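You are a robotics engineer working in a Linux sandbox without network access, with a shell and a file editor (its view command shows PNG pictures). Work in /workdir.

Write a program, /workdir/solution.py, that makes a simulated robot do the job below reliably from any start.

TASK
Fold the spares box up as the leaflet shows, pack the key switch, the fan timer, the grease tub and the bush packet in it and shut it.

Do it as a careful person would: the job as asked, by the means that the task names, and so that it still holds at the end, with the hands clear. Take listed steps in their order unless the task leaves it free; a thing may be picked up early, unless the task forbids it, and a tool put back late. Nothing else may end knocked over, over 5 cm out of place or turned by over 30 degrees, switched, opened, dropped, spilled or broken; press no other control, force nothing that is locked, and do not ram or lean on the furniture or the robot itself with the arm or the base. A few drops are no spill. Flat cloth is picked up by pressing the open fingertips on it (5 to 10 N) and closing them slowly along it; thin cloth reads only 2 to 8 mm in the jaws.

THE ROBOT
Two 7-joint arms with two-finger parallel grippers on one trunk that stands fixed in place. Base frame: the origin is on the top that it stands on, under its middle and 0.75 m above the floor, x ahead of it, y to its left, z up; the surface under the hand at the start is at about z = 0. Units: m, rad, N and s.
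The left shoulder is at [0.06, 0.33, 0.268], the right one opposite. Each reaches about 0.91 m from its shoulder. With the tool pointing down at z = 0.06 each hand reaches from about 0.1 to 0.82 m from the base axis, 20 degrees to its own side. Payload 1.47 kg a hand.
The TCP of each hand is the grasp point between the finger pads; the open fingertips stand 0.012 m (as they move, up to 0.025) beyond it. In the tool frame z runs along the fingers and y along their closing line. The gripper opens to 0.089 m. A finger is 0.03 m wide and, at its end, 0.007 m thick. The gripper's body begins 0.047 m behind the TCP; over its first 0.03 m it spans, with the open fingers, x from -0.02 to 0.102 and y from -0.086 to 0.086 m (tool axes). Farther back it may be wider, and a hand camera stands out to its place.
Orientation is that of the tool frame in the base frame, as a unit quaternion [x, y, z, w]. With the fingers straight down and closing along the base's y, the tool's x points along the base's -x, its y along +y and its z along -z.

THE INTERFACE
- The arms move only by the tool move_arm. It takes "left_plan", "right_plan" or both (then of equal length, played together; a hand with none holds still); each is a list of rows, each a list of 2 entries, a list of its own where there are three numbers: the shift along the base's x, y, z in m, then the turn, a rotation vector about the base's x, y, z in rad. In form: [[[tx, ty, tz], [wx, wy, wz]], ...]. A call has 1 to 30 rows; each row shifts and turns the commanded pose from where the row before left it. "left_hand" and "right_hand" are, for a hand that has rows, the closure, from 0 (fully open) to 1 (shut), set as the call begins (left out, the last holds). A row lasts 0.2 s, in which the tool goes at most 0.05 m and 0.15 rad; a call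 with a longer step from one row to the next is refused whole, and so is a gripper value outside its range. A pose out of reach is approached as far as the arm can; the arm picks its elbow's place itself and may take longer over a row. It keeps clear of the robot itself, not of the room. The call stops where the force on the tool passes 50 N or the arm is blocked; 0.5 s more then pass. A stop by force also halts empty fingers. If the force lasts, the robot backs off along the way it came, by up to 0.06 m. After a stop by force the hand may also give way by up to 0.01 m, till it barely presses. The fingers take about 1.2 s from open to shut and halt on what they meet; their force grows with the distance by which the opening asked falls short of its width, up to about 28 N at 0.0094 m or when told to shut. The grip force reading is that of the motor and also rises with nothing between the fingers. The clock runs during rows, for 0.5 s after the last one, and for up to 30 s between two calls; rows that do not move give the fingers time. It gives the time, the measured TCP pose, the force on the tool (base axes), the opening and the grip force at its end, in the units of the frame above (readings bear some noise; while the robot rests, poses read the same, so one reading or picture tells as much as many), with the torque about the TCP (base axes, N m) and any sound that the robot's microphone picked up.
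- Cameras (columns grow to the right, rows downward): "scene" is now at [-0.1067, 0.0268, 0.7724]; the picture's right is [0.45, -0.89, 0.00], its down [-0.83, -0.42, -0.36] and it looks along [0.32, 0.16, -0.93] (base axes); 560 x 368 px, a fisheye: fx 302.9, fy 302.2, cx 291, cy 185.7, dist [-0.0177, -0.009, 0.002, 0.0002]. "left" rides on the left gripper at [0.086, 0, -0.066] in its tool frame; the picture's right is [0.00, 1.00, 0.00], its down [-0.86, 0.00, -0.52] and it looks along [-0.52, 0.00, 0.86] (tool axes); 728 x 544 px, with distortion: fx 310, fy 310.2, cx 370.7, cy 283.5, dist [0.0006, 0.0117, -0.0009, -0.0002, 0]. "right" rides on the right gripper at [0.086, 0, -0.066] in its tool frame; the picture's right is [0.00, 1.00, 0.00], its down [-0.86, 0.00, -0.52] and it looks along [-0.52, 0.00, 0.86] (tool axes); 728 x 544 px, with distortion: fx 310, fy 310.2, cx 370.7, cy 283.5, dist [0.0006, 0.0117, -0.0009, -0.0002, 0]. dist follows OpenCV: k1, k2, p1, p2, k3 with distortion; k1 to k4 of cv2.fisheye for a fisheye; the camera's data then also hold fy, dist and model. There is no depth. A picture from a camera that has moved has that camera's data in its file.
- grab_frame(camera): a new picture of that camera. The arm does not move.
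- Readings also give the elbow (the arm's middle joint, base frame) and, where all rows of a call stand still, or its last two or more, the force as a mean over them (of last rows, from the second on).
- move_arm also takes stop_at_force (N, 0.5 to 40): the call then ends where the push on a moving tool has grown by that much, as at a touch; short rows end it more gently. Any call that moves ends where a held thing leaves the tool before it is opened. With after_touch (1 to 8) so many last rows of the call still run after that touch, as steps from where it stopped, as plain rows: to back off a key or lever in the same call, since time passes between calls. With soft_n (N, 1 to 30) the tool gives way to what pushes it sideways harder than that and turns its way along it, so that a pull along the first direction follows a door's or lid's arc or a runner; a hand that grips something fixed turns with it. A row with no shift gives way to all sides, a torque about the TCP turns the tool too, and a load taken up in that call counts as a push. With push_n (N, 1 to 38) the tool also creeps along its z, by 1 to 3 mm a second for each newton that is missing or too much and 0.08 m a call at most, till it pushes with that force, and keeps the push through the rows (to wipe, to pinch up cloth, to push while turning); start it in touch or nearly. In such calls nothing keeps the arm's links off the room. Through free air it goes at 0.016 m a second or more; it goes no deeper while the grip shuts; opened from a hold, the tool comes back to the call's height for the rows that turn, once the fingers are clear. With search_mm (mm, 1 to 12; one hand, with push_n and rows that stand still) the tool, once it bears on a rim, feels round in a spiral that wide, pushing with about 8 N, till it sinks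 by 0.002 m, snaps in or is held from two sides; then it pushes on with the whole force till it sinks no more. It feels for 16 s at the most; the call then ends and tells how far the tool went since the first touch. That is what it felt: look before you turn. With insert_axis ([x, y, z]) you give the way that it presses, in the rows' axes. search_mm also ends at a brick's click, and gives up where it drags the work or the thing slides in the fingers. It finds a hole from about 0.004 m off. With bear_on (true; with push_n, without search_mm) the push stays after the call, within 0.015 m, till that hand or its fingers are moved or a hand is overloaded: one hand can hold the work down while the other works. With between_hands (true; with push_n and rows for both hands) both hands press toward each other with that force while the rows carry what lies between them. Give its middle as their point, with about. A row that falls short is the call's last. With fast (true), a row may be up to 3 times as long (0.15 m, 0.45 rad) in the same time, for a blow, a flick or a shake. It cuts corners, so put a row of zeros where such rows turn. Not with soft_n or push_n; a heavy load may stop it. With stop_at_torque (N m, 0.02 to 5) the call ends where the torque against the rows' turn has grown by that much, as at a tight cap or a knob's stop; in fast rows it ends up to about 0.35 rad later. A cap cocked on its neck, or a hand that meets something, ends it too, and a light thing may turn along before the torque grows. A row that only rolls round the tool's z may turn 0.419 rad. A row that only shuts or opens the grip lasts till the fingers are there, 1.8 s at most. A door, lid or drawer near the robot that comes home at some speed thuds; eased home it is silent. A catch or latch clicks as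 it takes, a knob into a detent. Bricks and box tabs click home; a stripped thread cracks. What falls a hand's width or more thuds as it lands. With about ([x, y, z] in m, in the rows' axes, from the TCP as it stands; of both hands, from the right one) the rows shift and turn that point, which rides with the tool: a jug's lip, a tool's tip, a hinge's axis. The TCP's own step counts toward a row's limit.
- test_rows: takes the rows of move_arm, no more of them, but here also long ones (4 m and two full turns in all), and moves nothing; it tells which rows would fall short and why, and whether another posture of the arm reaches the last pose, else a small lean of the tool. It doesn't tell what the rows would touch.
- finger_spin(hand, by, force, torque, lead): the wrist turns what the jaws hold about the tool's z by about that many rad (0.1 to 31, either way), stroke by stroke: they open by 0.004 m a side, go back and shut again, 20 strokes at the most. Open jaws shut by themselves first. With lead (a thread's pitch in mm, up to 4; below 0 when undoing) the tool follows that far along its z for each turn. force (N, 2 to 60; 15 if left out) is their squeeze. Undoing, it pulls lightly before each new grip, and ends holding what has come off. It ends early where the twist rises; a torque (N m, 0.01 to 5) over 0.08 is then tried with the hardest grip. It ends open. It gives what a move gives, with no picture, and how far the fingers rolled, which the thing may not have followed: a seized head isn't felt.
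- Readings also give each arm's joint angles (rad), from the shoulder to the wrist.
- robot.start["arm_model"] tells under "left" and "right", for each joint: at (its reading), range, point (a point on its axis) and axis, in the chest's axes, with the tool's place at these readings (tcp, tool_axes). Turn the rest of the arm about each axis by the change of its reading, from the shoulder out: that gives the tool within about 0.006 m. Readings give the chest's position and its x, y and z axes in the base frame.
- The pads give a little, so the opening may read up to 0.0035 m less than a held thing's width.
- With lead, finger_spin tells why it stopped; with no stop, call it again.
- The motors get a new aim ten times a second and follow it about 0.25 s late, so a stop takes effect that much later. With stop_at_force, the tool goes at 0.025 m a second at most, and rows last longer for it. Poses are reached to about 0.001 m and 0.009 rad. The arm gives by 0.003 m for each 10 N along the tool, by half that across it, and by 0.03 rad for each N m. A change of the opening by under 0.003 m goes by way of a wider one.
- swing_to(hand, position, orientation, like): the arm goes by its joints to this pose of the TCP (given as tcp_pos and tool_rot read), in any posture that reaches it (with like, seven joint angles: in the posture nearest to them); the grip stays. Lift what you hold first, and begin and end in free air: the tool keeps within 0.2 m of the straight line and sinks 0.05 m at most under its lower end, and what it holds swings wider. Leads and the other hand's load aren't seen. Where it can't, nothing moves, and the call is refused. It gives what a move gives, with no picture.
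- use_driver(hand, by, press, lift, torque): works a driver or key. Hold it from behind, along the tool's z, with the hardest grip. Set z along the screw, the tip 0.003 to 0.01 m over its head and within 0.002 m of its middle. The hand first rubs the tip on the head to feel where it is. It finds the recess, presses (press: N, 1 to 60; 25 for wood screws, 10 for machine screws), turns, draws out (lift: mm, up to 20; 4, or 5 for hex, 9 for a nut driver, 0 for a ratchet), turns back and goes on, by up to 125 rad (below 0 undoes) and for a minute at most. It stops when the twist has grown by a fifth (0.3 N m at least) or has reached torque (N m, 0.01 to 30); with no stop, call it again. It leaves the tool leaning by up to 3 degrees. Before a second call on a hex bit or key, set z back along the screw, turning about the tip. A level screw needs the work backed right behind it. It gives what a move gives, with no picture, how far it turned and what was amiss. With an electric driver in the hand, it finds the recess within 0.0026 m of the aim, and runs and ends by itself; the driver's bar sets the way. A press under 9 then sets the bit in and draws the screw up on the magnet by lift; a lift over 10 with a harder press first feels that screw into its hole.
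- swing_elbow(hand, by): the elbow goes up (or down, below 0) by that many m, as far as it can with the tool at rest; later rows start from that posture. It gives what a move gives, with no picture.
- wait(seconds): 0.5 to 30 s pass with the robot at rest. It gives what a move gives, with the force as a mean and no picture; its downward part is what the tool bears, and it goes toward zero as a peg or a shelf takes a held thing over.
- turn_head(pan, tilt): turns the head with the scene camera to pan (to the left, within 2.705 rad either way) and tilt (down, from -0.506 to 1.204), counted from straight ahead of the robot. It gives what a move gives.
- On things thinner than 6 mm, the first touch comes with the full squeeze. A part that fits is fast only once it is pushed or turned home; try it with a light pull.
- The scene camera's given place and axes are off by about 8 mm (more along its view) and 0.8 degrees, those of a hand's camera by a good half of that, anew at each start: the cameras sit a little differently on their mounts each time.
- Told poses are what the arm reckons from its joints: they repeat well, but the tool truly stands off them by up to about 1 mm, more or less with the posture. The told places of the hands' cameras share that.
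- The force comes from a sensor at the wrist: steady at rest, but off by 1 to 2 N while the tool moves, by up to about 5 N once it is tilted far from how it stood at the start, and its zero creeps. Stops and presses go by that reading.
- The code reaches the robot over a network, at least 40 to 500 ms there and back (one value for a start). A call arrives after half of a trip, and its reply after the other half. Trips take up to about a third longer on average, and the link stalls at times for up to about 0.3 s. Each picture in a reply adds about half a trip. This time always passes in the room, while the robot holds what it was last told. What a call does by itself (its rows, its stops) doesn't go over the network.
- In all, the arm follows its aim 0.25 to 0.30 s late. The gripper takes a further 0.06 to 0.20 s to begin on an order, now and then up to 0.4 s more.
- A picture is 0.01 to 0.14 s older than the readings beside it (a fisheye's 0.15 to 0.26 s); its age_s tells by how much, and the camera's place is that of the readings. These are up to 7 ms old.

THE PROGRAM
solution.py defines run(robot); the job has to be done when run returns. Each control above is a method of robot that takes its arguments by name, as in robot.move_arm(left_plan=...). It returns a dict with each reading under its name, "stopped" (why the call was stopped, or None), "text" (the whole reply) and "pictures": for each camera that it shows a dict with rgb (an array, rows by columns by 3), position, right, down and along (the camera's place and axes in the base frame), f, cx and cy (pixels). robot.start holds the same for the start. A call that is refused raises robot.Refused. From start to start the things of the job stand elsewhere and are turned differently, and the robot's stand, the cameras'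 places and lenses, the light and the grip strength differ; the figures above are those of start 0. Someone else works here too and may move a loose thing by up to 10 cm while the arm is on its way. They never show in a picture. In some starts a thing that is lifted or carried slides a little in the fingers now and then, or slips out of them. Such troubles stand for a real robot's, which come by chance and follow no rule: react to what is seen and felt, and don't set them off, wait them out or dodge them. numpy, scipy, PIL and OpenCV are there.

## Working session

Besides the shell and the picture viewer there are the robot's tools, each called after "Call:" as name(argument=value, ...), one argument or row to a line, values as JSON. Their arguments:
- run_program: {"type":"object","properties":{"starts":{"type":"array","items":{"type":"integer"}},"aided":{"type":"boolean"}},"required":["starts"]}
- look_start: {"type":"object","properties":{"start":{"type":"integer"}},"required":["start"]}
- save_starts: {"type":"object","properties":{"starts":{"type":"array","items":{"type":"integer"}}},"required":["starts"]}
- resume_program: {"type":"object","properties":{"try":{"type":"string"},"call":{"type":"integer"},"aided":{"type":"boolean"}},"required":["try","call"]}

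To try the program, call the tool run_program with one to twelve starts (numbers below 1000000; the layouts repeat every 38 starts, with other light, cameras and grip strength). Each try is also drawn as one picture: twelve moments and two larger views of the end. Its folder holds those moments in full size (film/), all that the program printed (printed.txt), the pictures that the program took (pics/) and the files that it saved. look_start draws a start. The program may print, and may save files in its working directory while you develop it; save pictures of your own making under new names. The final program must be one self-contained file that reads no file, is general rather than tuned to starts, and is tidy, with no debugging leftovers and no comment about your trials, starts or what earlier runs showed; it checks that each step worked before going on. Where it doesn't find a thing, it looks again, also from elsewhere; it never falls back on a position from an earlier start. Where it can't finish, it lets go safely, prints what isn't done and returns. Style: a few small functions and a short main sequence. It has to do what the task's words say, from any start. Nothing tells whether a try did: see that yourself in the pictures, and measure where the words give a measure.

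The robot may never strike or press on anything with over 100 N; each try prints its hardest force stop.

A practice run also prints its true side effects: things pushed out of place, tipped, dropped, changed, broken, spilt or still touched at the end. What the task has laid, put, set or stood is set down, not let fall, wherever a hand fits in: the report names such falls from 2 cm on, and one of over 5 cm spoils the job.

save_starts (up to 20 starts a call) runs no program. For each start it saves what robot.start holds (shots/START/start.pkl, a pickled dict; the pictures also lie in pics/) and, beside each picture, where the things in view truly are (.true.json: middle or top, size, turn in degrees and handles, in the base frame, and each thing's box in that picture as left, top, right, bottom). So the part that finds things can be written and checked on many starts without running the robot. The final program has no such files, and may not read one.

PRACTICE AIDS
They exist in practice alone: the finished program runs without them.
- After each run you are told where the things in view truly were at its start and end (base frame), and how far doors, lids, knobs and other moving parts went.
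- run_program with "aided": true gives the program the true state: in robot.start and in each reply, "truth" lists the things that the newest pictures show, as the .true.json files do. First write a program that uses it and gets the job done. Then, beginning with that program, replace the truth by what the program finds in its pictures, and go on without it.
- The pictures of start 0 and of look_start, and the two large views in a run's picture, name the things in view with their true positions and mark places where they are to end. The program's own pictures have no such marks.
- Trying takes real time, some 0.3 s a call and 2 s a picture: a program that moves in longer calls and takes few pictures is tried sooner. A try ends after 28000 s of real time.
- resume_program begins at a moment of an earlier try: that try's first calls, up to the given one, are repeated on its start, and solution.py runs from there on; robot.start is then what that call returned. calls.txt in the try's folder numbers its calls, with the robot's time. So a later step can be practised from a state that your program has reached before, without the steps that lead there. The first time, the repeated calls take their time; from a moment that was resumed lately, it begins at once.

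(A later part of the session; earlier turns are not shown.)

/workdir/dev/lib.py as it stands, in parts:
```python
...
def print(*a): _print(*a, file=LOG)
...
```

```bash
cd /workdir; sed -n '/== near side/,/== front wall/p' runs/044_start15/log.txt | grep -E "carry|fit" | cut -c1-200;  sed -n '/== near front ear/,/== tuck/p' runs/044_start13/log.txt | cut -c1-200 | grep -v "lifted\|edge"
```

```text
[157]   fit q=97 [ 318.7 -198.4    1.8] err [-0.3  0.6 -0.2] FS=85/86 NS=87/87 FFE=-20/-20 NFE=-19/-20 FBE=-20/-20 NBE=-19/-20
[168]   fit q=96 [ 317.  -193.5    0.9] err [-0.   0.5 -0.1] FS=85/86 NS=85/85 FFE=-20/-20 NFE=-20/-20 FBE=-20/-20 NBE=90/91
[179]   fit q=95 [ 317.  -193.2    1.5] err [-1.   0.8  0.5] FS=83/84 NS=85/85 FFE=-20/-20 NFE=-20/-20 FBE=98/98 NBE=90/91
[190]   fit q=97 [ 317.9 -193.9    1.2] err [-0.1  0.1  0.2] FS=84/85 NS=85/85 FFE=94/95 NFE=-20/-20 FBE=98/98 NBE=90/91
[201]   fit q=97 [ 314.4 -201.5    3.8] err [-0.6  0.5 -0.2] FS=84/85 NS=85/85 FFE=94/95 NFE=86/85 FBE=98/98 NBE=90/90
[186] == near front ear t=345
[189] pinch 2.7 [-0.2  0.1  0.5]
[191] ear [ 0.3  0.4 -0.6] [16.9  3.4] False
[197]   fit q=97 [319.5 205.6  -2.2] err [-0.5 -0.4 -0.2] FS=84/85 NS=84/85 FFE=94/96 NFE=92/92 FBE=96/97 NBE=86/87
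[197] == front wall t=368
[203] pressed [-2.2 -3.5 22.9] [318.4 151.8   3.6  -2.3  -1.4 -22.8]
[204] bear [-3.4 -5.5 27. ] [318.5 151.9   3.5  -2.3  -1.5 -22.9]
[216] rolled [-0.3 -0.3  3.6]
[217] topped [-1.1  0.8  2.3] 49.0
[219] jaws 36 49 [-0.2 -0.9  1.9]
[220] jaws 36 49 [-0.3 -0.8  1.9]
[221] jaws 35 49 [-0.3 -1.   1.8]
[222] jaws 35 49 [ 0.  -0.2  1.7]
[223] jaws 35 41 [-0.7  0.3  2.9]
[224] jaws 35 38 [-1.5  0.2  4.6]
[225]   > stopped in row 2 (left hand): the held thing left the tool; the commanded pose is now the measured one
[225] jaws 38 32 [-0.6  0.2  2.7]
[226] jaws 43 24 [ 0.3 -0.2  4.6]
[227] jaws 48 18 [ 0.2 -1.6 -0.1]
[228]   > stopped in row 4 (left hand): the held thing left the tool; the commanded pose is now the measured one
[229] pinch 0 22.9 [-6.1 -9.  17.4]
[230] pinch 0 22.9 [-5.7 -8.3 17.5]
[231] pinch 0 22.9 [-6.1 -7.8 19.4]
[232] pinch 5 22.1 [ 0.6  3.  -0.3]
[233] pinch 8.5 22.1 [0.2 3.1 0. ]
[234] pinch 12 21.6 [0.2 3.3 0. ]
[235] pinch 36 35.9 [-0.8 -0.6  1.2]
[239] seated [-1.9  0.   3.3] 50.1
[243] scan 424 [297 295 301 308 372 404 414 376 387 380 411 414 418]
[243]   fit q=93 [320.4 206.9  -2.4] err [ 0.4 -0.1  0.6] FS=87/87 NS=87/87 FFE=90/91 NFE=90/91 FBE=96/96 NBE=86/87 FW=96/42 WT=90/57 IW=90/38
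[243] == far wing t=440
[243] carry [305. 180.   0.] 8.0
[246] pinch 16.8 [-2.9  1.9 11.1]
[251]   fit q=70 [317.6 179.5  -2.7] err [-0.4  2.5  0.3] FS=87/87 NS=86 FFE=90/91 NFE=90/91 FBE=96/96 NBE=86/87 FW=67/16 WT=89/56 IW=90/38
[251]   fit q=81 [317.5 177.8  -2.6] err [-0.5  0.8  0.4] FS=87/87 NS=87 FFE=90/91 NFE=90/91 FBE=96/96 NBE=86/87 FW=98/16 WT=90/56 IW=90/38
[251] carry [305. 180.   0.] 8.0
[254] pinch 0.0 [-0.7  0.6 -0.3]
[259]   fit q=93 [319.5 193.7  -2.2] err [-0.5 -0.3 -0.2] FS=87/87 NS=87/87 FFE=89/91 NFE=90/91 FBE=96/96 NBE=86/87 FW=98/15 WT=90/56 IW=90/38
[259] carry [305. 180.   0.] 8.0
[262] pinch 0.0 [-0.4  0.6 -0.5]
[267]   fit q=88 [319.8 193.9  -2.2] err [-0.2 -0.1 -0.2] FS=87/87 NS=87/87 FFE=90/91 NFE=90/91 FBE=96/96 NBE=86/87 FW=98/15 WT=90/56 IW=90/38
[273] pressed [-2.6 -0.7 30.9] [280.6 -32.1   6.  -46.7  -1.7 -18.5]
[274] bear [-3.5 -1.4 34.1] [280.6 -32.1   6.  -46.7  -1.7 -18.5]
[289] held 156.1 [1.2 1.  1.5]
[294] scan 421 [272 269 267 268 267 272 274 279 290 314 385 419 435]
[294]   fit q=90 [315.8 191.6  -1.8] err [-0.2 -0.4  0.2] FS=87/87 NS=86 FFE=90/91 NFE=89/91 FBE=96/96 NBE=86/87 FW=99/15 WT=90/56 IW=90/38 FW=90/91
[294] == tuck t=533
```

```bash
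cd /workdir; python3 - <<'E'
import json,glob,numpy as np
from scipy.spatial.transform import Rotation as R
rows=[]
for run in sorted(glob.glob('runs/042_*')+glob.glob('runs/044_*')):
    raw=[json.loads(l) for l in open(run+'/raw.txt')]
    for i,r in enumerate(raw):
        if r['opts'].get('bear_on'):
            h=min(('left','right'),key=lambda h:-r[h+'_contact_force'][2]); j=r[h+'_joint angles']; z=R.from_quat(r[h+'_tool_rot']).apply([0,0,1])
            p=np.array(r[h+'_tcp_pos'])*1e3; d=p[:2]-[60,330 if h=='left' else -330]; D=np.hypot(*d); lam=np.degrees(np.arcsin(-z[:2]@d/D)); tan=np.degrees(np.arcsin(-(z[1]*d[0]-z[0]*d[1])/D))
            F=[q[h+'_contact_force'][2] for q in raw[i-4:i+1]]; later=[q[h+'_contact_force'][2] for q in raw[i+1:i+10] if h+'_contact_force' in q]
            bad=any('limit' in (q.get('stopped') or '') for q in raw[i-4:i+25])
            if p[2]<45: rows.append((j[5],f"{h[0]} d{D:.0f} l{lam:.0f} t{tan:.0f} j3 {j[2]:.1f} j4 {j[3]:.2f} j6 {j[5]:.2f} F {' '.join('%.0f'%f for f in F)} |{min(later):.0f}-{max(later):.0f} {'STOP' if bad else ''}"))
rows.sort()
for k,(j,t) in enumerate(rows):
    if j<0.62 or k%6==0: print(t)
E
```

```text
r d281 l-13 t-13 j3 -0.8 j4 3.06 j6 0.08 F 26 37 18 8 8 |2-3 STOP
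r d511 l-21 t-10 j3 0.3 j4 2.33 j6 0.09 F 4 14 20 22 25 |25-26 
r d538 l-21 t-9 j3 0.3 j4 2.27 j6 0.09 F 4 13 20 23 27 |27-27 
r d282 l-13 t-12 j3 -0.6 j4 3.03 j6 0.11 F 34 19 7 9 11 |4-6 STOP
r d277 l-12 t-13 j3 -0.7 j4 3.06 j6 0.12 F 31 28 36 20 11 |4-7 STOP
r d307 l-13 t-19 j3 -1.3 j4 2.94 j6 0.13 F 12 40 9 8 19 |19-35 STOP
r d274 l-12 t-13 j3 -0.6 j4 3.05 j6 0.14 F 28 32 27 45 8 |3-5 STOP
l d491 l-24 t10 j3 -0.0 j4 2.33 j6 0.15 F 1 12 22 28 31 |31-32 
r d364 l-16 t-10 j3 0.0 j4 2.73 j6 0.15 F 13 29 32 31 34 |34-34 
r d355 l-16 t-10 j3 -0.3 j4 2.75 j6 0.16 F 17 38 20 41 33 |32-33 
r d285 l-11 t-19 j3 -1.1 j4 3.00 j6 0.17 F 6 40 7 46 41 |10-42 STOP
l d572 l-22 t13 j3 0.3 j4 2.12 j6 0.17 F 4 12 22 27 32 |32-32 
l d585 l-22 t12 j3 0.2 j4 2.07 j6 0.18 F 4 12 21 27 29 |29-29 
r d340 l-14 t-17 j3 -1.6 j4 2.80 j6 0.20 F 10 45 5 46 41 |5-9 STOP
r d308 l-12 t-19 j3 -1.2 j4 2.90 j6 0.21 F 8 11 34 10 10 |6-10 STOP
l d624 l-23 t12 j3 0.2 j4 1.93 j6 0.23 F 2 11 18 25 30 |28-30 
l d451 l-17 t12 j3 -0.0 j4 2.46 j6 0.24 F 14 23 23 24 24 |0-25 
r d307 l-11 t-19 j3 -1.2 j4 2.89 j6 0.25 F 9 12 35 7 10 |5-6 STOP
r d251 l-8 t-15 j3 -0.6 j4 3.09 j6 0.26 F 22 42 14 8 8 |4-7 STOP
l d625 l-21 t14 j3 0.3 j4 1.91 j6 0.26 F 1 9 16 25 29 |29-29 
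r d243 l-9 t-20 j3 -1.3 j4 3.10 j6 0.27 F 6 29 24 29 29 |29-29 
l d670 l-23 t11 j3 0.3 j4 1.74 j6 0.27 F 2 10 18 23 30 |29-30 
l d306 l-8 t18 j3 -1.2 j4 2.90 j6 0.27 F 1 34 6 7 12 |3-8 STOP
l d452 l-19 t14 j3 -0.1 j4 2.45 j6 0.27 F 19 23 24 25 25 |24-26 
r d233 l-8 t-16 j3 -0.9 j4 3.16 j6 0.28 F 20 38 22 43 35 |36-37 
l d301 l-7 t19 j3 -1.1 j4 2.90 j6 0.30 F 43 1 47 0 21 |-0-7 STOP
r d252 l-6 t-16 j3 -0.7 j4 3.07 j6 0.30 F 19 42 19 7 7 |4-6 STOP
r d246 l-7 t-21 j3 -1.2 j4 3.08 j6 0.30 F 5 29 24 28 28 |28-29 
r d321 l-13 t-18 j3 -1.0 j4 2.82 j6 0.31 F 7 28 24 33 25 |24-32 
r d227 l-8 t-19 j3 -1.2 j4 3.13 j6 0.34 F 7 31 24 24 25 |26-31 STOP
r d303 l-1 t0 j3 0.2 j4 2.86 j6 0.34 F 12 26 31 32 35 |35-35 
r d301 l-1 t-0 j3 0.2 j4 2.86 j6 0.35 F 12 28 28 35 32 |32-35 
r d318 l-1 t0 j3 0.1 j4 2.81 j6 0.36 F 10 25 31 31 36 |33-36 
r d230 l-1 t-0 j3 0.1 j4 3.11 j6 0.36 F 11 28 32 32 32 |32-32 
r d233 l-1 t-0 j3 0.1 j4 3.09 j6 0.36 F 11 27 31 32 32 |32-32 
l d221 l-1 t0 j3 -0.1 j4 3.14 j6 0.38 F 13 32 31 29 33 |33-34 
r d216 l-5 t-20 j3 -1.0 j4 3.15 j6 0.38 F 8 31 22 31 27 |24-25 
r d271 l-4 t-22 j3 -1.1 j4 2.95 j6 0.38 F 6 35 15 36 31 |26-31 
r d338 l-13 t-18 j3 -1.3 j4 2.76 j6 0.38 F 9 39 9 40 33 |24-32 
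r d339 l-14 t-18 j3 -1.2 j4 2.76 j6 0.38 F 11 37 11 11 21 |24-32 STOP
r d214 l-5 t-21 j3 -1.0 j4 3.16 j6 0.38 F 9 33 18 39 30 |24-25 
r d338 l-13 t-18 j3 -1.2 j4 2.76 j6 0.39 F 7 36 12 8 21 |22-26 STOP
r d214 l-5 t-20 j3 -1.0 j4 3.15 j6 0.39 F 4 27 29 21 30 |24-30 
r d266 l-4 t-22 j3 -1.1 j4 2.96 j6 0.39 F 9 38 12 45 38 |21-31 
r d243 l-1 t-0 j3 0.6 j4 3.04 j6 0.39 F 11 30 30 34 34 |34-34 
r d216 l-4 t-17 j3 -0.8 j4 3.15 j6 0.39 F 19 40 23 43 38 |35-38 
l d310 l-5 t12 j3 -0.2 j4 2.85 j6 0.40 F 1 2 2 2 3 |1-17 
r d242 l-1 t-0 j3 0.7 j4 3.04 j6 0.40 F 14 29 33 30 34 |33-33 
r d342 l-14 t-17 j3 -1.3 j4 2.75 j6 0.40 F 9 32 20 32 24 |26-29 
l d402 l-19 t17 j3 -0.6 j4 2.58 j6 0.41 F 3 16 28 33 34 |31-34 
r d216 l-3 t-15 j3 -0.7 j4 3.15 j6 0.41 F 20 38 22 42 36 |36-37 
r d216 l-1 t-0 j3 0.4 j4 3.14 j6 0.41 F 13 30 32 30 33 |33-34 
l d428 l-18 t18 j3 -0.4 j4 2.49 j6 0.43 F 5 16 30 29 32 |32-32 
r d226 l-2 t-18 j3 -0.6 j4 3.08 j6 0.44 F 14 40 21 41 32 |36-37 
l d209 l1 t-0 j3 -0.1 j4 3.14 j6 0.44 F 14 29 33 34 33 |33-34 
r d203 l-1 t-17 j3 -0.5 j4 3.15 j6 0.48 F 17 42 22 39 34 |34-35 
r d209 l-2 t-19 j3 -1.1 j4 3.13 j6 0.48 F 13 36 18 36 27 |27-31 
r d205 l2 t0 j3 0.4 j4 3.13 j6 0.49 F 11 30 32 32 35 |35-36 
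r d201 l3 t0 j3 0.5 j4 3.13 j6 0.52 F 9 32 28 32 35 |31-36 
l d419 l0 t-0 j3 0.1 j4 2.43 j6 0.52 F 33 32 33 33 33 |0-4 
l d418 l0 t-0 j3 -0.1 j4 2.43 j6 0.52 F 35 35 35 34 34 |0-4 
l d418 l1 t0 j3 0.1 j4 2.43 j6 0.52 F 34 34 34 33 34 |0-4 
l d433 l6 t13 j3 -0.0 j4 2.25 j6 0.72 F 6 18 29 31 35 |32-35 
l d431 l9 t11 j3 0.1 j4 2.22 j6 0.77 F 8 20 30 31 35 |33-35 STOP
r d543 l5 t-14 j3 0.2 j4 1.82 j6 0.85 F 5 14 25 29 34 |32-35 
l d600 l5 t14 j3 0.1 j4 1.54 j6 0.96 F 7 16 24 29 34 |32-34 
l d671 l5 t14 j3 0.2 j4 1.02 j6 1.18 F 5 12 21 26 34 |32-34 
```

```bash
cd /workdir; ls; ls src dev; wc -l src/*.py; cat src/10_motion.py
```

```text
dev
pics
runs
shots
solution.py
src
start0
dev:
cam.py
dry.py
e1.py
e10.py
e11.py
e12.py
e13.py
e14.py
e2.py
e3.py
e4.py
e5.py
e6.py
e7.py
e8.py
e9.py
fk.py
kin.py
layouts.py
lib.py
mk.sh
mont.py
probe_data.py
raw.py
shim.py
sum.sh
t_fit.py
t_plan.py
t_room.py
t_survey.py
topview.py
vt.py

src:
10_motion.py
20_vision.py
24_table.py
26_things.py
28_bench.py
30_ops.py
40_pack.py
90_main.py
  194 src/10_motion.py
  204 src/20_vision.py
  101 src/24_table.py
   48 src/26_things.py
   85 src/28_bench.py
  346 src/30_ops.py
  101 src/40_pack.py
   26 src/90_main.py
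 1105 total
from collections import namedtuple

import cv2
import numpy as np
from scipy import ndimage
from scipy.spatial.transform import Rotation

LEFT, RIGHT = 'left', 'right'
OTHER = {LEFT: RIGHT, RIGHT: LEFT}
BASES = {LEFT: np.array([60, 330]), RIGHT: np.array([60, -330])}
TIP = 24.0
HALF_FINGER = 15.4
WRIST = 271.0
NEAREST = 215.0
HIGH = 225.0


class Unfinished(Exception):
    """A step of the job could not be done."""


def unit(degrees):
    return np.array([np.cos(np.radians(degrees)), np.sin(np.radians(degrees))])


def distance(points, point):
    return np.linalg.norm(points - point, axis=-1)


def turned(points, degrees):
    c, s = unit(degrees)
    return np.asarray(points, float) @ np.array([[c, s], [-s, c]])


def heading(hand, xy):
    """The direction from an arm's base to a place on the table."""
    away = np.asarray(xy) - BASES[hand]
    return np.degrees(np.arctan2(away[..., 1], away[..., 0]))


def lack(hand, xy):
    """The shift that takes a place out to where the arm's wrist is clear of its own base."""
    return max(NEAREST - distance(xy, BASES[hand]), 0) * unit(heading(hand, xy))


def kept_off(hand, pose):
    return pose + [*lack(hand, pose[:2]), 0, 0, 0, 0]


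def lean_off(hand, xy):
    return np.degrees(lack(hand, xy) / WRIST)


def lean_turn(lean):
    return Rotation.from_rotvec([-lean[1], lean[0], 0], degrees=True)


def attitude(pose):
    return lean_turn(pose[4:]) * Rotation.from_euler('xz', [180, pose[3]], degrees=True)


def tcp(pose):
    return (pose[:3] - attitude(pose).apply([0, 0, TIP])) / 1000


def place(frame, xy, z, azimuth, lean=(0, 0)):
    """A hand pose given in a frame (x, y, yaw) on the table."""
    return np.array([*(frame[:2] + turned(xy, frame[2])), z, azimuth + frame[2], *turned(lean, frame[2])])


def shortening(width):
    """How far fingers opened to this width end short of shut ones."""
    return 54.2 - np.sqrt(55 ** 2 - (width / 2 - 9) ** 2)


def row_count(span, step, turn):
    most = turn if np.abs(np.delete(span, 3)).max() > 1e-6 else 22
    return int(max(np.linalg.norm(span[:3]) / step, np.linalg.norm(span[3:]) / most)) + 1


def rows(poses):
    return [[(tcp(b) - tcp(a)).tolist(), (attitude(b) * attitude(a).inv()).as_rotvec().tolist()]
            for a, b in zip(poses, poses[1:])]


class Arms:
    def __init__(self, robot):
        self.robot = robot
        self.reply = dict(robot.start)
        self.aim = {hand: self.pose(hand) for hand in (LEFT, RIGHT)}

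    def pose(self, hand):
        rotation = Rotation.from_quat(self.reply[hand + '_tool_rot'])
        down = rotation.apply([0, 0, 1])
        slant = np.hypot(down[0], down[1]) + 1e-9
        lean = -down[:2] / slant * np.degrees(np.arctan2(slant, -down[2]))
        x = (lean_turn(lean).inv() * rotation).apply([1, 0, 0])
        least = -225 if hand == LEFT else -135
        azimuth = (np.degrees(np.arctan2(x[1], x[0])) - least) % 360 + least
        return np.array([*(1000 * np.array(self.reply[hand + '_tcp_pos']) + TIP * down), azimuth, *lean])

    def force(self, hand):
        return np.array(self.reply[hand + '_contact_force'])

    def width(self, hand):
        return 1000 * self.reply[hand + '_width']

    def play(self, paths, step=44, turn=8, width=None, **options):
        """Moves the hands through their poses, in step with each other; tells whether they got to the end."""
        line = [np.array([self.aim[hand] for hand in paths])]
        for poses in map(np.array, zip(*paths.values())):
            count = max(row_count(span, step, turn) for span in poses - line[-1])
            line += list(np.linspace(line[-1], poses, count + 1)[1:])
        if width is not None:
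            widths = width if isinstance(width, dict) else dict.fromkeys(paths, width)
            options.update({hand + '_hand': float(np.clip(1 - widths[hand] / 89, 0, 1)) for hand in paths})
        for first in range(0, len(line) - 1, 30):
            plans = {hand + '_plan': rows(np.array(line)[first:first + 31, i]) for i, hand in enumerate(paths)}
            self.reply.update(self.robot.move_arm(**plans, **options))
            short = bool(self.reply['stopped']) or 'out of reach' in self.reply['text']
            if short:
                break
        for hand, poses in paths.items():
            self.aim[hand] = self.pose(hand) if short or 'push_n' in options else poses[-1]
        return not short

    def move(self, hand, *poses, **options):
        return self.play({hand: poses}, **options)

    def touch(self, hand, pose, force=2.0, step=3):
        """Goes toward the pose till the hand meets something; tells whether it did."""
        self.move(hand, pose, step=step, stop_at_force=force)
        return bool(self.reply['stopped'])

    def raised(self, hand, z):
        pose = self.aim[hand].copy()
        pose[2] = max(pose[2], z)
        return pose

    def over(self, hand, pose, z):
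        """The way to a pose from above, crossing at height z or more; the hand spins where it is highest."""
        start, above = self.raised(hand, z), pose.copy()
        above[2] = max(pose[2], z)
        spun = (start if start[2] >= above[2] else above).copy()
        bearing = heading(hand, spun[:2])
        spun[3] = np.clip(above[3] if start[2] >= above[2] else start[3], bearing - 165, bearing + 165)
        return [start, kept_off(hand, (start + spun) / 2), spun, kept_off(hand, (spun + above) / 2), above, pose]

    def travel(self, goals, z=70, slack=4, **options):
        """Takes the hands over what stands on the table to their goals."""
        for _ in range(3):
            arrived = self.play({hand: self.over(hand, pose, z) for hand, pose in goals.items()}, **options)
            self.aim.update({hand: self.pose(hand) for hand in goals})
            if arrived and self.play({hand: [pose] for hand, pose in goals.items()}):
                return
        if max(distance(self.pose(hand), pose) for hand, pose in goals.items()) > slack:
            raise Unfinished('a hand did not get to its place')

    def lift(self, hand, z=70):
        for _ in range(3):
            if self.move(hand, self.raised(hand, z)):
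                break
        self.aim[hand] = self.pose(hand)

    def swing(self, hand, pose):
        """Goes to the pose by the joints, with the elbow straight over the line from the shoulder to the hand."""
        side, bearing = -1 if hand == LEFT else 1, heading(hand, pose[:2])
        self.reply.update(self.robot.swing_to(
            hand=hand, position=tcp(pose).tolist(), orientation=attitude(pose).as_quat().tolist(),
            like=[side * np.radians(bearing), 0, 0, 2.5, 0, 0.8, side * np.radians(bearing - pose[3])]))
        self.aim[hand] = self.pose(hand)

    def hover(self, goals, by_joints=False):
        """Takes the hands, shut, to places high over the table, and sets their elbows straight there."""
        goals = {hand: kept_off(hand, pose) for hand, pose in goals.items()}
        if not by_joints:
            self.travel(goals, z=110, slack=50, width=0)
        for hand, pose in goals.items():
            if by_joints or abs(self.reply[hand + '_joint angles'][2]) > 0.3:
                self.swing(hand, pose)

    def press(self, hand, force, rounds=4):
        """Moves on till what the hand touches pushes back with this force."""
        for _ in range(rounds):
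            shift = np.clip(0.35 * (self.force(hand) - force), -6, 6)
            self.move(hand, *[self.aim[hand] + [*shift, 0, 0, 0]] * 2, step=4)

    def bear(self, hand, force):
        """Presses down, and keeps pressing till that hand is moved again."""
        self.press(hand, [0, 0, force])
        log('pressed', self.force(hand), self.pose(hand))
        along = force * np.cos(np.radians(np.hypot(*self.aim[hand][4:])))
        self.move(hand, *[self.aim[hand]] * 3, push_n=float(along), bear_on=True)
        log('bear', self.force(hand), self.pose(hand))
```

```bash
cd /workdir; cat src/30_ops.py
```

```text
SPOTS = np.array(across([(45, 138), (100, 95), (103, 35), (103, -30), (100, -88), (88, -195), (35, -255),
                         (40, -150), (40, -60), (40, 60)]))


def from_arm(hand, tip, points):
    """How far points are from the line between an arm's base and its fingertips."""
    arm, away = tip - BASES[hand], points - BASES[hand]
    share = np.clip(np.sum(arm * away, -1) / np.sum(arm * arm, -1), 0, 1)
    return distance(away, share[..., None] * arm)


def best_spots(path):
    """Two spots on the blank, far apart, that the hands can follow along the most of the path, and how far."""
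    tips = spread_out(SPOTS, path)
    left, right = tips[:, :, None], tips[:, None]
    fine = (left[..., 1] - right[..., 1] > 70)
    for hand, own, other in ((LEFT, left, right), (RIGHT, right, left)):
        fine &= (np.abs(distance(own, BASES[hand]) - 400) < 192) & (own[..., 0] > 70)
        fine &= (distance(own, 0) > 125) & (from_arm(hand, own, other) > 175)
    counts = np.logical_and.accumulate(fine).sum(0)
    merit = (counts + 1) * np.interp(distance(SPOTS[:, None], SPOTS), (175, 200, 260, 400), (0, 0.6, 1, 1.02))
    i, j = np.unravel_index(merit.argmax(), merit.shape)
    return {LEFT: SPOTS[i], RIGHT: SPOTS[j]}, counts[i, j]


def over_spots(spots, box, z):
    return {hand: np.array([*place(box, spot, z, 0)[:3], 75 if hand == LEFT else -75, 0, 0])
            for hand, spot in spots.items()}


def slide(arms, spots, path):
    """Presses both hands' fingertips on the flat blank and slides it along the path."""
    arms.travel(over_spots(spots, path[0], CARD + 4))
    arms.play({hand: [arms.aim[hand]] * 5 for hand in spots}, push_n=6)
    z = {hand: arms.aim[hand][2] for hand in spots}
    log('press', z[LEFT], z[RIGHT], arms.force(LEFT), arms.force(RIGHT))
    arms.play({hand: [over_spots(spots, box, z[hand])[hand] for box in path] for hand in spots}, step=4, push_n=6)
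    log('slid', arms.force(LEFT), arms.force(RIGHT))
    arms.travel({hand: arms.raised(hand, 200) for hand in spots})


def near(box, goal, mm, degrees):
    return distance(box[:2], goal[:2]) < mm and abs(box[2] - goal[2]) < degrees


def bring_blank(bench):
    """Slides the blank to where there is room to fold it, with its lid to the right."""
    goal = best_place(bench.room, FLAT_ROOM, (305, 0))
    for _ in range(16):
        bench.box[2] = (bench.box[2] + 180) % 360 - 180
        if near(bench.box, goal, 8, 3):
            return
        path = slide_path(bench.room, bench.box, goal)
        spots, count = best_spots(path)
        log('slide', goal, *spots.values(), count, path[count - 1], clearance(bench.room, BLANK, path).min())
        if count < 2:
            break
        bench.arms.hover(over_spots(spots, path[0], 200))
        seen = bench.glance()
        if seen and near(bench.box, path[0], 25, 6):
            path += np.linspace(bench.box - path[0], 0, len(path))
            slide(bench.arms, spots, path[:count])
            bench.box = path[count - 1]
            seen = bench.glance()
        if not seen:
            bench.survey()
    raise Unfinished('the blank could not be slid to a free place')


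def prepare(bench):
    bench.survey()
    for _ in range(3):
        bring_blank(bench)
        if bench.calibrate(RIGHT) and bench.calibrate(LEFT):
            bring_blank(bench)
            return bench.look()
        bench.survey()
    raise Unfinished('the blank cannot be made out')


def hold(bench, hand, ready, spot, azimuth, lean=(0, 0), force=34, z=CARD):
    """Pins the box down with the shut fingers of one hand, with the other one at its ready pose."""
    lean = bench.leaning(hand, [spot], lean)
    pin = bench.pose(spot, z + 2.5 + np.hypot(*lean) / 6, azimuth, lean)
    bench.arms.travel({hand: pin, OTHER[hand]: ready}, width=0)
    bench.arms.bear(hand, force)


def crease(bench, hand, pin, name, along, azimuth, preload, angle, length=None):
    """Lifts a flap by its edge with the side of the shut fingers, folds it over to the angle and holds it there."""
    arms, (_, outward, root, outline) = bench.arms, PANELS[name]
    length = length or max(outline @ unit(outward)) - root
    out, hinge = unit(outward + bench.box[2]), turned(np.abs(unit(outward + 90)), bench.box[2])

    def dip(lean):
        return np.abs(np.radians([lean @ out, lean @ hinge])) @ [HALF_FINGER, 6]

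    def at(r, z):
        xy = bench.box[:2] + along * hinge + (r + HALF_FINGER) * out
        return np.array([*xy, z + dip(lean_off(hand, xy)), azimuth + bench.box[2], *lean_off(hand, xy)])

    def corner(pose):
        return (pose[:2] - bench.box[:2]) @ out - HALF_FINGER, pose[2] - dip(pose[4:])

    def behind(a):
        c, s = unit(a)
        return at(root + (length - 9) * c + 1.5 * s, table + 1 + (length - 9) * s - 1.5 * c)

    edge = root + length
    hold(bench, OTHER[hand], at(edge + 9, 6), *pin)
    if not arms.touch(hand, at(edge + 9, -4), step=2):
        return
    table = corner(arms.pose(hand))[1]
    if bench.folds.get(name, 0) < 55:
        arms.move(hand, at(edge + 9, table + 0.3), at(edge - 1, table + 0.3), step=3)
        arms.press(hand, [*(preload * out), 2], rounds=5)
        root += np.clip(corner(arms.pose(hand))[0] - edge, -2.5, 2.5)
        arm, low = np.subtract(corner(arms.aim[hand]), (root, 0))
        log('edge', table, np.array(corner(arms.pose(hand))) - (edge, table), arms.force(hand), length - arm, low, arms.aim[hand][4:])
        for angles in np.split(np.arange(3, 65, 3), [4, 9]):
            way = max(arm, length - 13) * unit(angles).T
            arms.move(hand, *[at(root + r, low + z) for r, z in way], step=6)
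            push = np.array([arms.force(hand)[:2] @ out, arms.force(hand)[2]]) @ unit(angles[-1])
            arm += np.clip(0.3 * (push - preload), -1.5, 1.5)
            log('lifted', push, np.hypot(*np.subtract(corner(arms.pose(hand)), (root, table))) - length)
    else:
        arms.move(hand, at(edge + 9, table + 5), at(root + length * 0.6, table + 15), step=10)
    arms.move(hand, *[behind(a) for a in np.arange(72, angle, 8)], behind(angle), step=10)
    if angle > 100:
        asked = angle
        for _ in range(4):
            r, z = corner(arms.pose(hand))
            asked += np.clip(angle - 2.5 - np.degrees(np.arctan2(z - table - 1, r - root)), -6, 6)
            arms.move(hand, *[behind(asked)] * 5)
        log('held', asked, arms.force(hand))
        arms.move(hand, *[behind(a) for a in np.linspace(angle, 90, 5)], at(root + length / 2, length), step=12)


def fold_side(bench, name, effort):
    own, s = (RIGHT, 1) if bench.box[1] < 40 else (LEFT, -1)
    if name == 'far side':
        crease(bench, OTHER[own], [(-45, -45 * s), -45 * s], name, 45 * s, -180 * s, 11 + effort, 151 + effort)
    else:
        make_room(bench, SIDED_ROOM, (325, bench.box[1]), (86.5, 0), 90)
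        crease(bench, own, [(35, 50 * s), 70 * s, (15, 3 * s)], name, 40 * s, 180 * s, 11 + effort, 151 + effort)
    bench.folds.update({name.replace('side', ear): -24 for ear in ('front ear', 'back ear')})


def pinch(arms, goals, hand, width=40):
    """Takes the hands to their goals and shuts one of them on card; gives the thickness that it holds."""
    arms.travel(goals, z=80, width={other: width * (other == hand) for other in goals})
    arms.move(hand, *[goals[hand]] * 5, width=0)
    log('pinch', arms.width(hand), arms.force(hand))
    return arms.width(hand)


def let_go(arms, hand, width=40):
    arms.move(hand, *[arms.aim[hand]] * 4, width=width)


def fold_ear(bench, name, effort):
    """Sweeps an ear in, well past square, while the other hand holds its side upright."""
    arms, sx, sy = bench.arms, 1 if 'far' in name else -1, 1 if 'front' in name else -1
    hand = LEFT if sy > 0 else RIGHT
    bearing = heading(hand, bench.pose((120 * sx, 100 * sy), 0, 0)[:2]) - bench.box[2]
    azimuth = sy * min(70, 135 + sy * bearing)

    def spot(a, gap=0.0):
        along, normal = unit(a)[::-1] * [-sx, sy], unit(a) * [sx, sy]
        bulk = np.abs(turned(normal, -azimuth)) @ [HALF_FINGER, 6]
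        return np.array([86.5 * sx, 68 * sy]) + 34 * along + (bulk + 1.5 + gap) * normal

    cramped = distance(bench.pose((86.5 * sx, -35 * sy), 0, 0)[:2], BASES[OTHER[hand]]) < 270
    held = (86.5 * sx, -sy * (20 if cramped else 35))
    slant = bench.leaning(OTHER[hand], [held], (0, 0 if cramped else -20 * sy), toward=(0, 1))
    grip = bench.pose(held, 18, -90 * sy, slant)
    spots = [spot(-26, 15), *map(spot, np.linspace(-10, 157 + 3 * effort, 15))]
    lean = bench.leaning(hand, spots, slant + (0, sy * (19 if cramped else 25)))
    poses = [bench.pose(xy - 12 * np.tan(np.radians(lean)), 23, azimuth, lean) for xy in spots]
    if pinch(arms, {OTHER[hand]: grip, hand: poses[0]}, OTHER[hand]) > 0.8:
        arms.move(hand, *poses, *poses[-1:] * 13, step=10)
        log('ear', arms.force(hand), lean, cramped)
        arms.move(hand, *poses[-1:-5:-1], step=10)
    let_go(arms, OTHER[hand])


def roll_front(bench, name, effort):
    """Raises the front wall, rolls the inner wall over the ears, pinches it home and presses its tabs in."""
    arms = bench.arms

    def at(y, z, azimuth=0):
        return bench.pose((0, y), z, azimuth)

    pin = [(0, -56), 0, (0, -22), 28]
    if bench.folds.get('wall top', 0) < 25:
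        crease(bench, LEFT, pin, 'front wall', 0, 90, 8 + effort, 90, length=94.5)
    else:
        hold(bench, RIGHT, at(185, 110, 90), *pin)
        arms.move(LEFT, at(185, 15, 90), at(92, 25, 90), at(90, 84, 90), step=8)
    arms.move(LEFT, *[at(y, z, 90) for y, z in ((88, 84), (72, 82), (59, 73), (45, 62), (47, 55))], step=6)
    log('rolled', arms.force(LEFT))
    arms.touch(LEFT, at(52, 42, 90), force=7)
    log('topped', arms.force(LEFT), arms.pose(LEFT)[2])
    arms.move(LEFT, at(45, 49, 90), at(36, 49), step=6)
    for inner, z, width in ((36, 49, 14), (36, 49, 30), (35, 49, 45), (35, 49, 58), (35, 41, 58), (35, 38, 44),
                            (38, 32, 38), (43, 24, 33), (48, 18, 28)):
        arms.move(LEFT, *[at(inner + width / 2, z - shortening(width))] * 2, width=width, step=6)
        log('jaws', inner, z, arms.force(LEFT))
    arms.move(LEFT, at(61, 12), at(60, 6), step=4)
    for width in (0, 0, 0, 5, 8.5, 12, 36):
        arms.move(LEFT, *[at(68, 6)] * 3, width=width)
        log('pinch', width, arms.width(LEFT), arms.force(LEFT))
    arms.lift(LEFT)
    arms.travel({LEFT: at(66, 56, 90)}, width=0)
    arms.touch(LEFT, at(66, 25, 90), force=25)
    log('seated', arms.force(LEFT), arms.pose(LEFT)[2])
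    bench.folds.update({part: 90 for part in PANELS if 'front ear' in part or part in ('wall top', 'inner wall')})
    bench.folds.update({'far side': 89, 'near side': 89})


def make_room(bench, points, wish, handle=(0, 68), azimuth=0):
    """Draws the box by one of its walls to a place with room for these points of its frame."""
    arms, goal = bench.arms, best_place(bench.room, points, wish)
    for _ in range(3):
        if near(bench.box, goal, 12, 6):
            return
        log('carry', goal, clearance(bench.room, points, goal))
        goals = {RIGHT: kept_off(RIGHT, bench.pose((0, -220), HIGH, -90)), LEFT: bench.pose(handle, 20, azimuth)}
        if 1 < pinch(arms, goals, LEFT) < 14:
            arms.move(LEFT, place(goal, handle, 20, azimuth), step=15, turn=4)
            bench.box = goal
        let_go(arms, LEFT)
        bench.look()


def fold_wing(bench, name, effort):
    if name == 'far wing':
        make_room(bench, FAR_WING_ROOM, (305, 110))
        crease(bench, LEFT, [(-30, -228), -45, (0, -18)], name, -178, -180, 11 + effort, 155 + effort)
    else:
        make_room(bench, NEAR_WING_ROOM, (350, 110))
        crease(bench, RIGHT, [(35, -165), 70, (15, 3)], name, -178, 180, 11 + effort, 155 + effort)


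def fold_tuck(bench, name, effort):
    make_room(bench, NEAR_WING_ROOM, (350, 110))
    crease(bench, RIGHT, [(20, -170), 0, (0, 25)], name, -25, -90, 13 + effort, 140 + effort)


def on_lid(wall, lid, r, off):
    """The y and z of a point r along the lid and off its middle plane, with the two folds at these angles."""
    frame = panel_frames([0, 0, 0], {'back wall': wall, 'lid': lid})['lid']
    return on_panel(frame, (0, -117 - r), off)[1:]


def hold_front(bench, ready):
    hold(bench, LEFT, ready, (30, 79), 90, (5, 12), 18, 49)


def lift_lid(bench, name, effort):
    """Pulls the lid up by its tuck, so that it stays high enough for a finger to get under it."""
    arms, wall, lid = bench.arms, bench.folds.get('back wall', 0), bench.folds.get('lid', 0)

    def grip(a):
        y, z = on_lid(wall + a, lid, 134.5, 17)
        return bench.pose((-30, y), z, 0, (0, wall + lid + 0.85 * a - 7))

    top = 52 + 2 * effort - wall - lid
    hold_front(bench, grip(0) + [0, 0, 70, 0, 0, 0])
    arms.travel({RIGHT: grip(0)}, width=40)
    arms.move(RIGHT, *[grip(0)] * 4, width=0)
    log('tuck pinch', arms.width(RIGHT), arms.force(RIGHT))
    arms.move(RIGHT, *map(grip, np.linspace(0, top, 13)), *[grip(top)] * 15, step=12)
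    log('lid up', arms.force(RIGHT), arms.force(LEFT)); snap(arms, LEFT)
    arms.move(RIGHT, *map(grip, np.linspace(top, top - 28, 7)), step=12)
    let_go(arms, RIGHT)
    arms.move(RIGHT, arms.aim[RIGHT] + [*(50 * attitude(arms.aim[RIGHT]).apply([0, 0, -1])), 0, 0, 0])
    arms.lift(RIGHT, 170)
    bench.folds['lid'] = 2


def behind_lid(bench, wall, lid, r, lean, gap=0.0):
    """The right hand's pose with the fingertips' front corner on the lid's outer face."""
    y, z = on_lid(wall, lid, r, -CARD / 2 - gap) + HALF_FINGER * unit(lean) * [-1, 1]
    return bench.pose((-10, y), z, -90, (0, lean))


def push_upright(bench):
    """Gets the right fingers under the lid and pushes until the back wall stands."""
    arms, wall, lid = bench.arms, bench.folds['back wall'], bench.folds['lid']
    ready = behind_lid(bench, wall, lid, 131, -40, 12) + [*turned((0, -45), bench.box[2]), 0, 0, 0, 0]
    hold_front(bench, np.array([*ready[:2], HIGH, *ready[3:]]))
    arms.move(RIGHT, ready)
    arms.move(RIGHT, behind_lid(bench, wall, lid, 115, -40, 12), step=10)
    log('under', arms.force(RIGHT), arms.pose(RIGHT))
    arms.move(RIGHT, *[behind_lid(bench, a, lid, 115, -40, 12) for a in np.arange(wall, 62 - 0.75 * lid, 6)],
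              behind_lid(bench, 50, 20, 90, -40), behind_lid(bench, 58, 15, 50, -38), step=10)
    log('behind', arms.force(RIGHT))
    arms.move(RIGHT, behind_lid(bench, 75, 15, 50, -30), behind_lid(bench, 90, 22, 50, -20), step=8)
    log('upright', arms.force(RIGHT)); snap(arms, LEFT)


def raise_back(bench, name, effort):
    arms = bench.arms
    push_upright(bench)
    arms.move(RIGHT, *[arms.aim[RIGHT]] * 15, behind_lid(bench, 65, 15, 50, -35), behind_lid(bench, 40, 10, 60, -40),
              behind_lid(bench, 25, 5, 170, -30), step=12)
    arms.lift(RIGHT, HIGH)


def shut_lid(bench, name, effort):
    """Lowers the lid with one hand while the other steadies the box and then guides the tuck in."""
    arms = bench.arms

    def lower(*angles):
        arms.move(RIGHT, *[behind_lid(bench, 90, a, 50, -15) for a in angles], step=5)
        log('lower', angles[-1], arms.force(RIGHT), arms.force(LEFT)); snap(arms, LEFT)

    def guide(y, z):
        return bench.pose((30, y + HALF_FINGER), z, 90, (5, 5))

    push_upright(bench)
    lower(35, 48, 58)
    arms.move(LEFT, arms.raised(LEFT, 55), guide(80, 54), step=5)
    lower(64)
    arms.move(LEFT, guide(60.5, 53), step=4)
    lower(72, 80)
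    arms.move(LEFT, guide(110, 80))
    arms.touch(RIGHT, behind_lid(bench, 90, 105, 50, -15), force=12)
    log('pressed', arms.force(RIGHT), arms.pose(RIGHT)[2])
    arms.move(RIGHT, *[arms.aim[RIGHT]] * 10, arms.raised(RIGHT, 70), step=4)
    bench.folds['back wall'] = 88


def fold(bench, name, action, rest, least, parts=()):
    """Does one fold, measures how it rests, and does it again, harder, while it falls short."""
    for effort in range(4):
        mark(bench, name)
        action(bench, name, effort)
        bench.folds[name] = rest
        bench.look(name)
        if sum(bench.folds[part] for part in (name, *parts)) >= least:
            return
    raise Unfinished(f'the {name} could not be folded')
```

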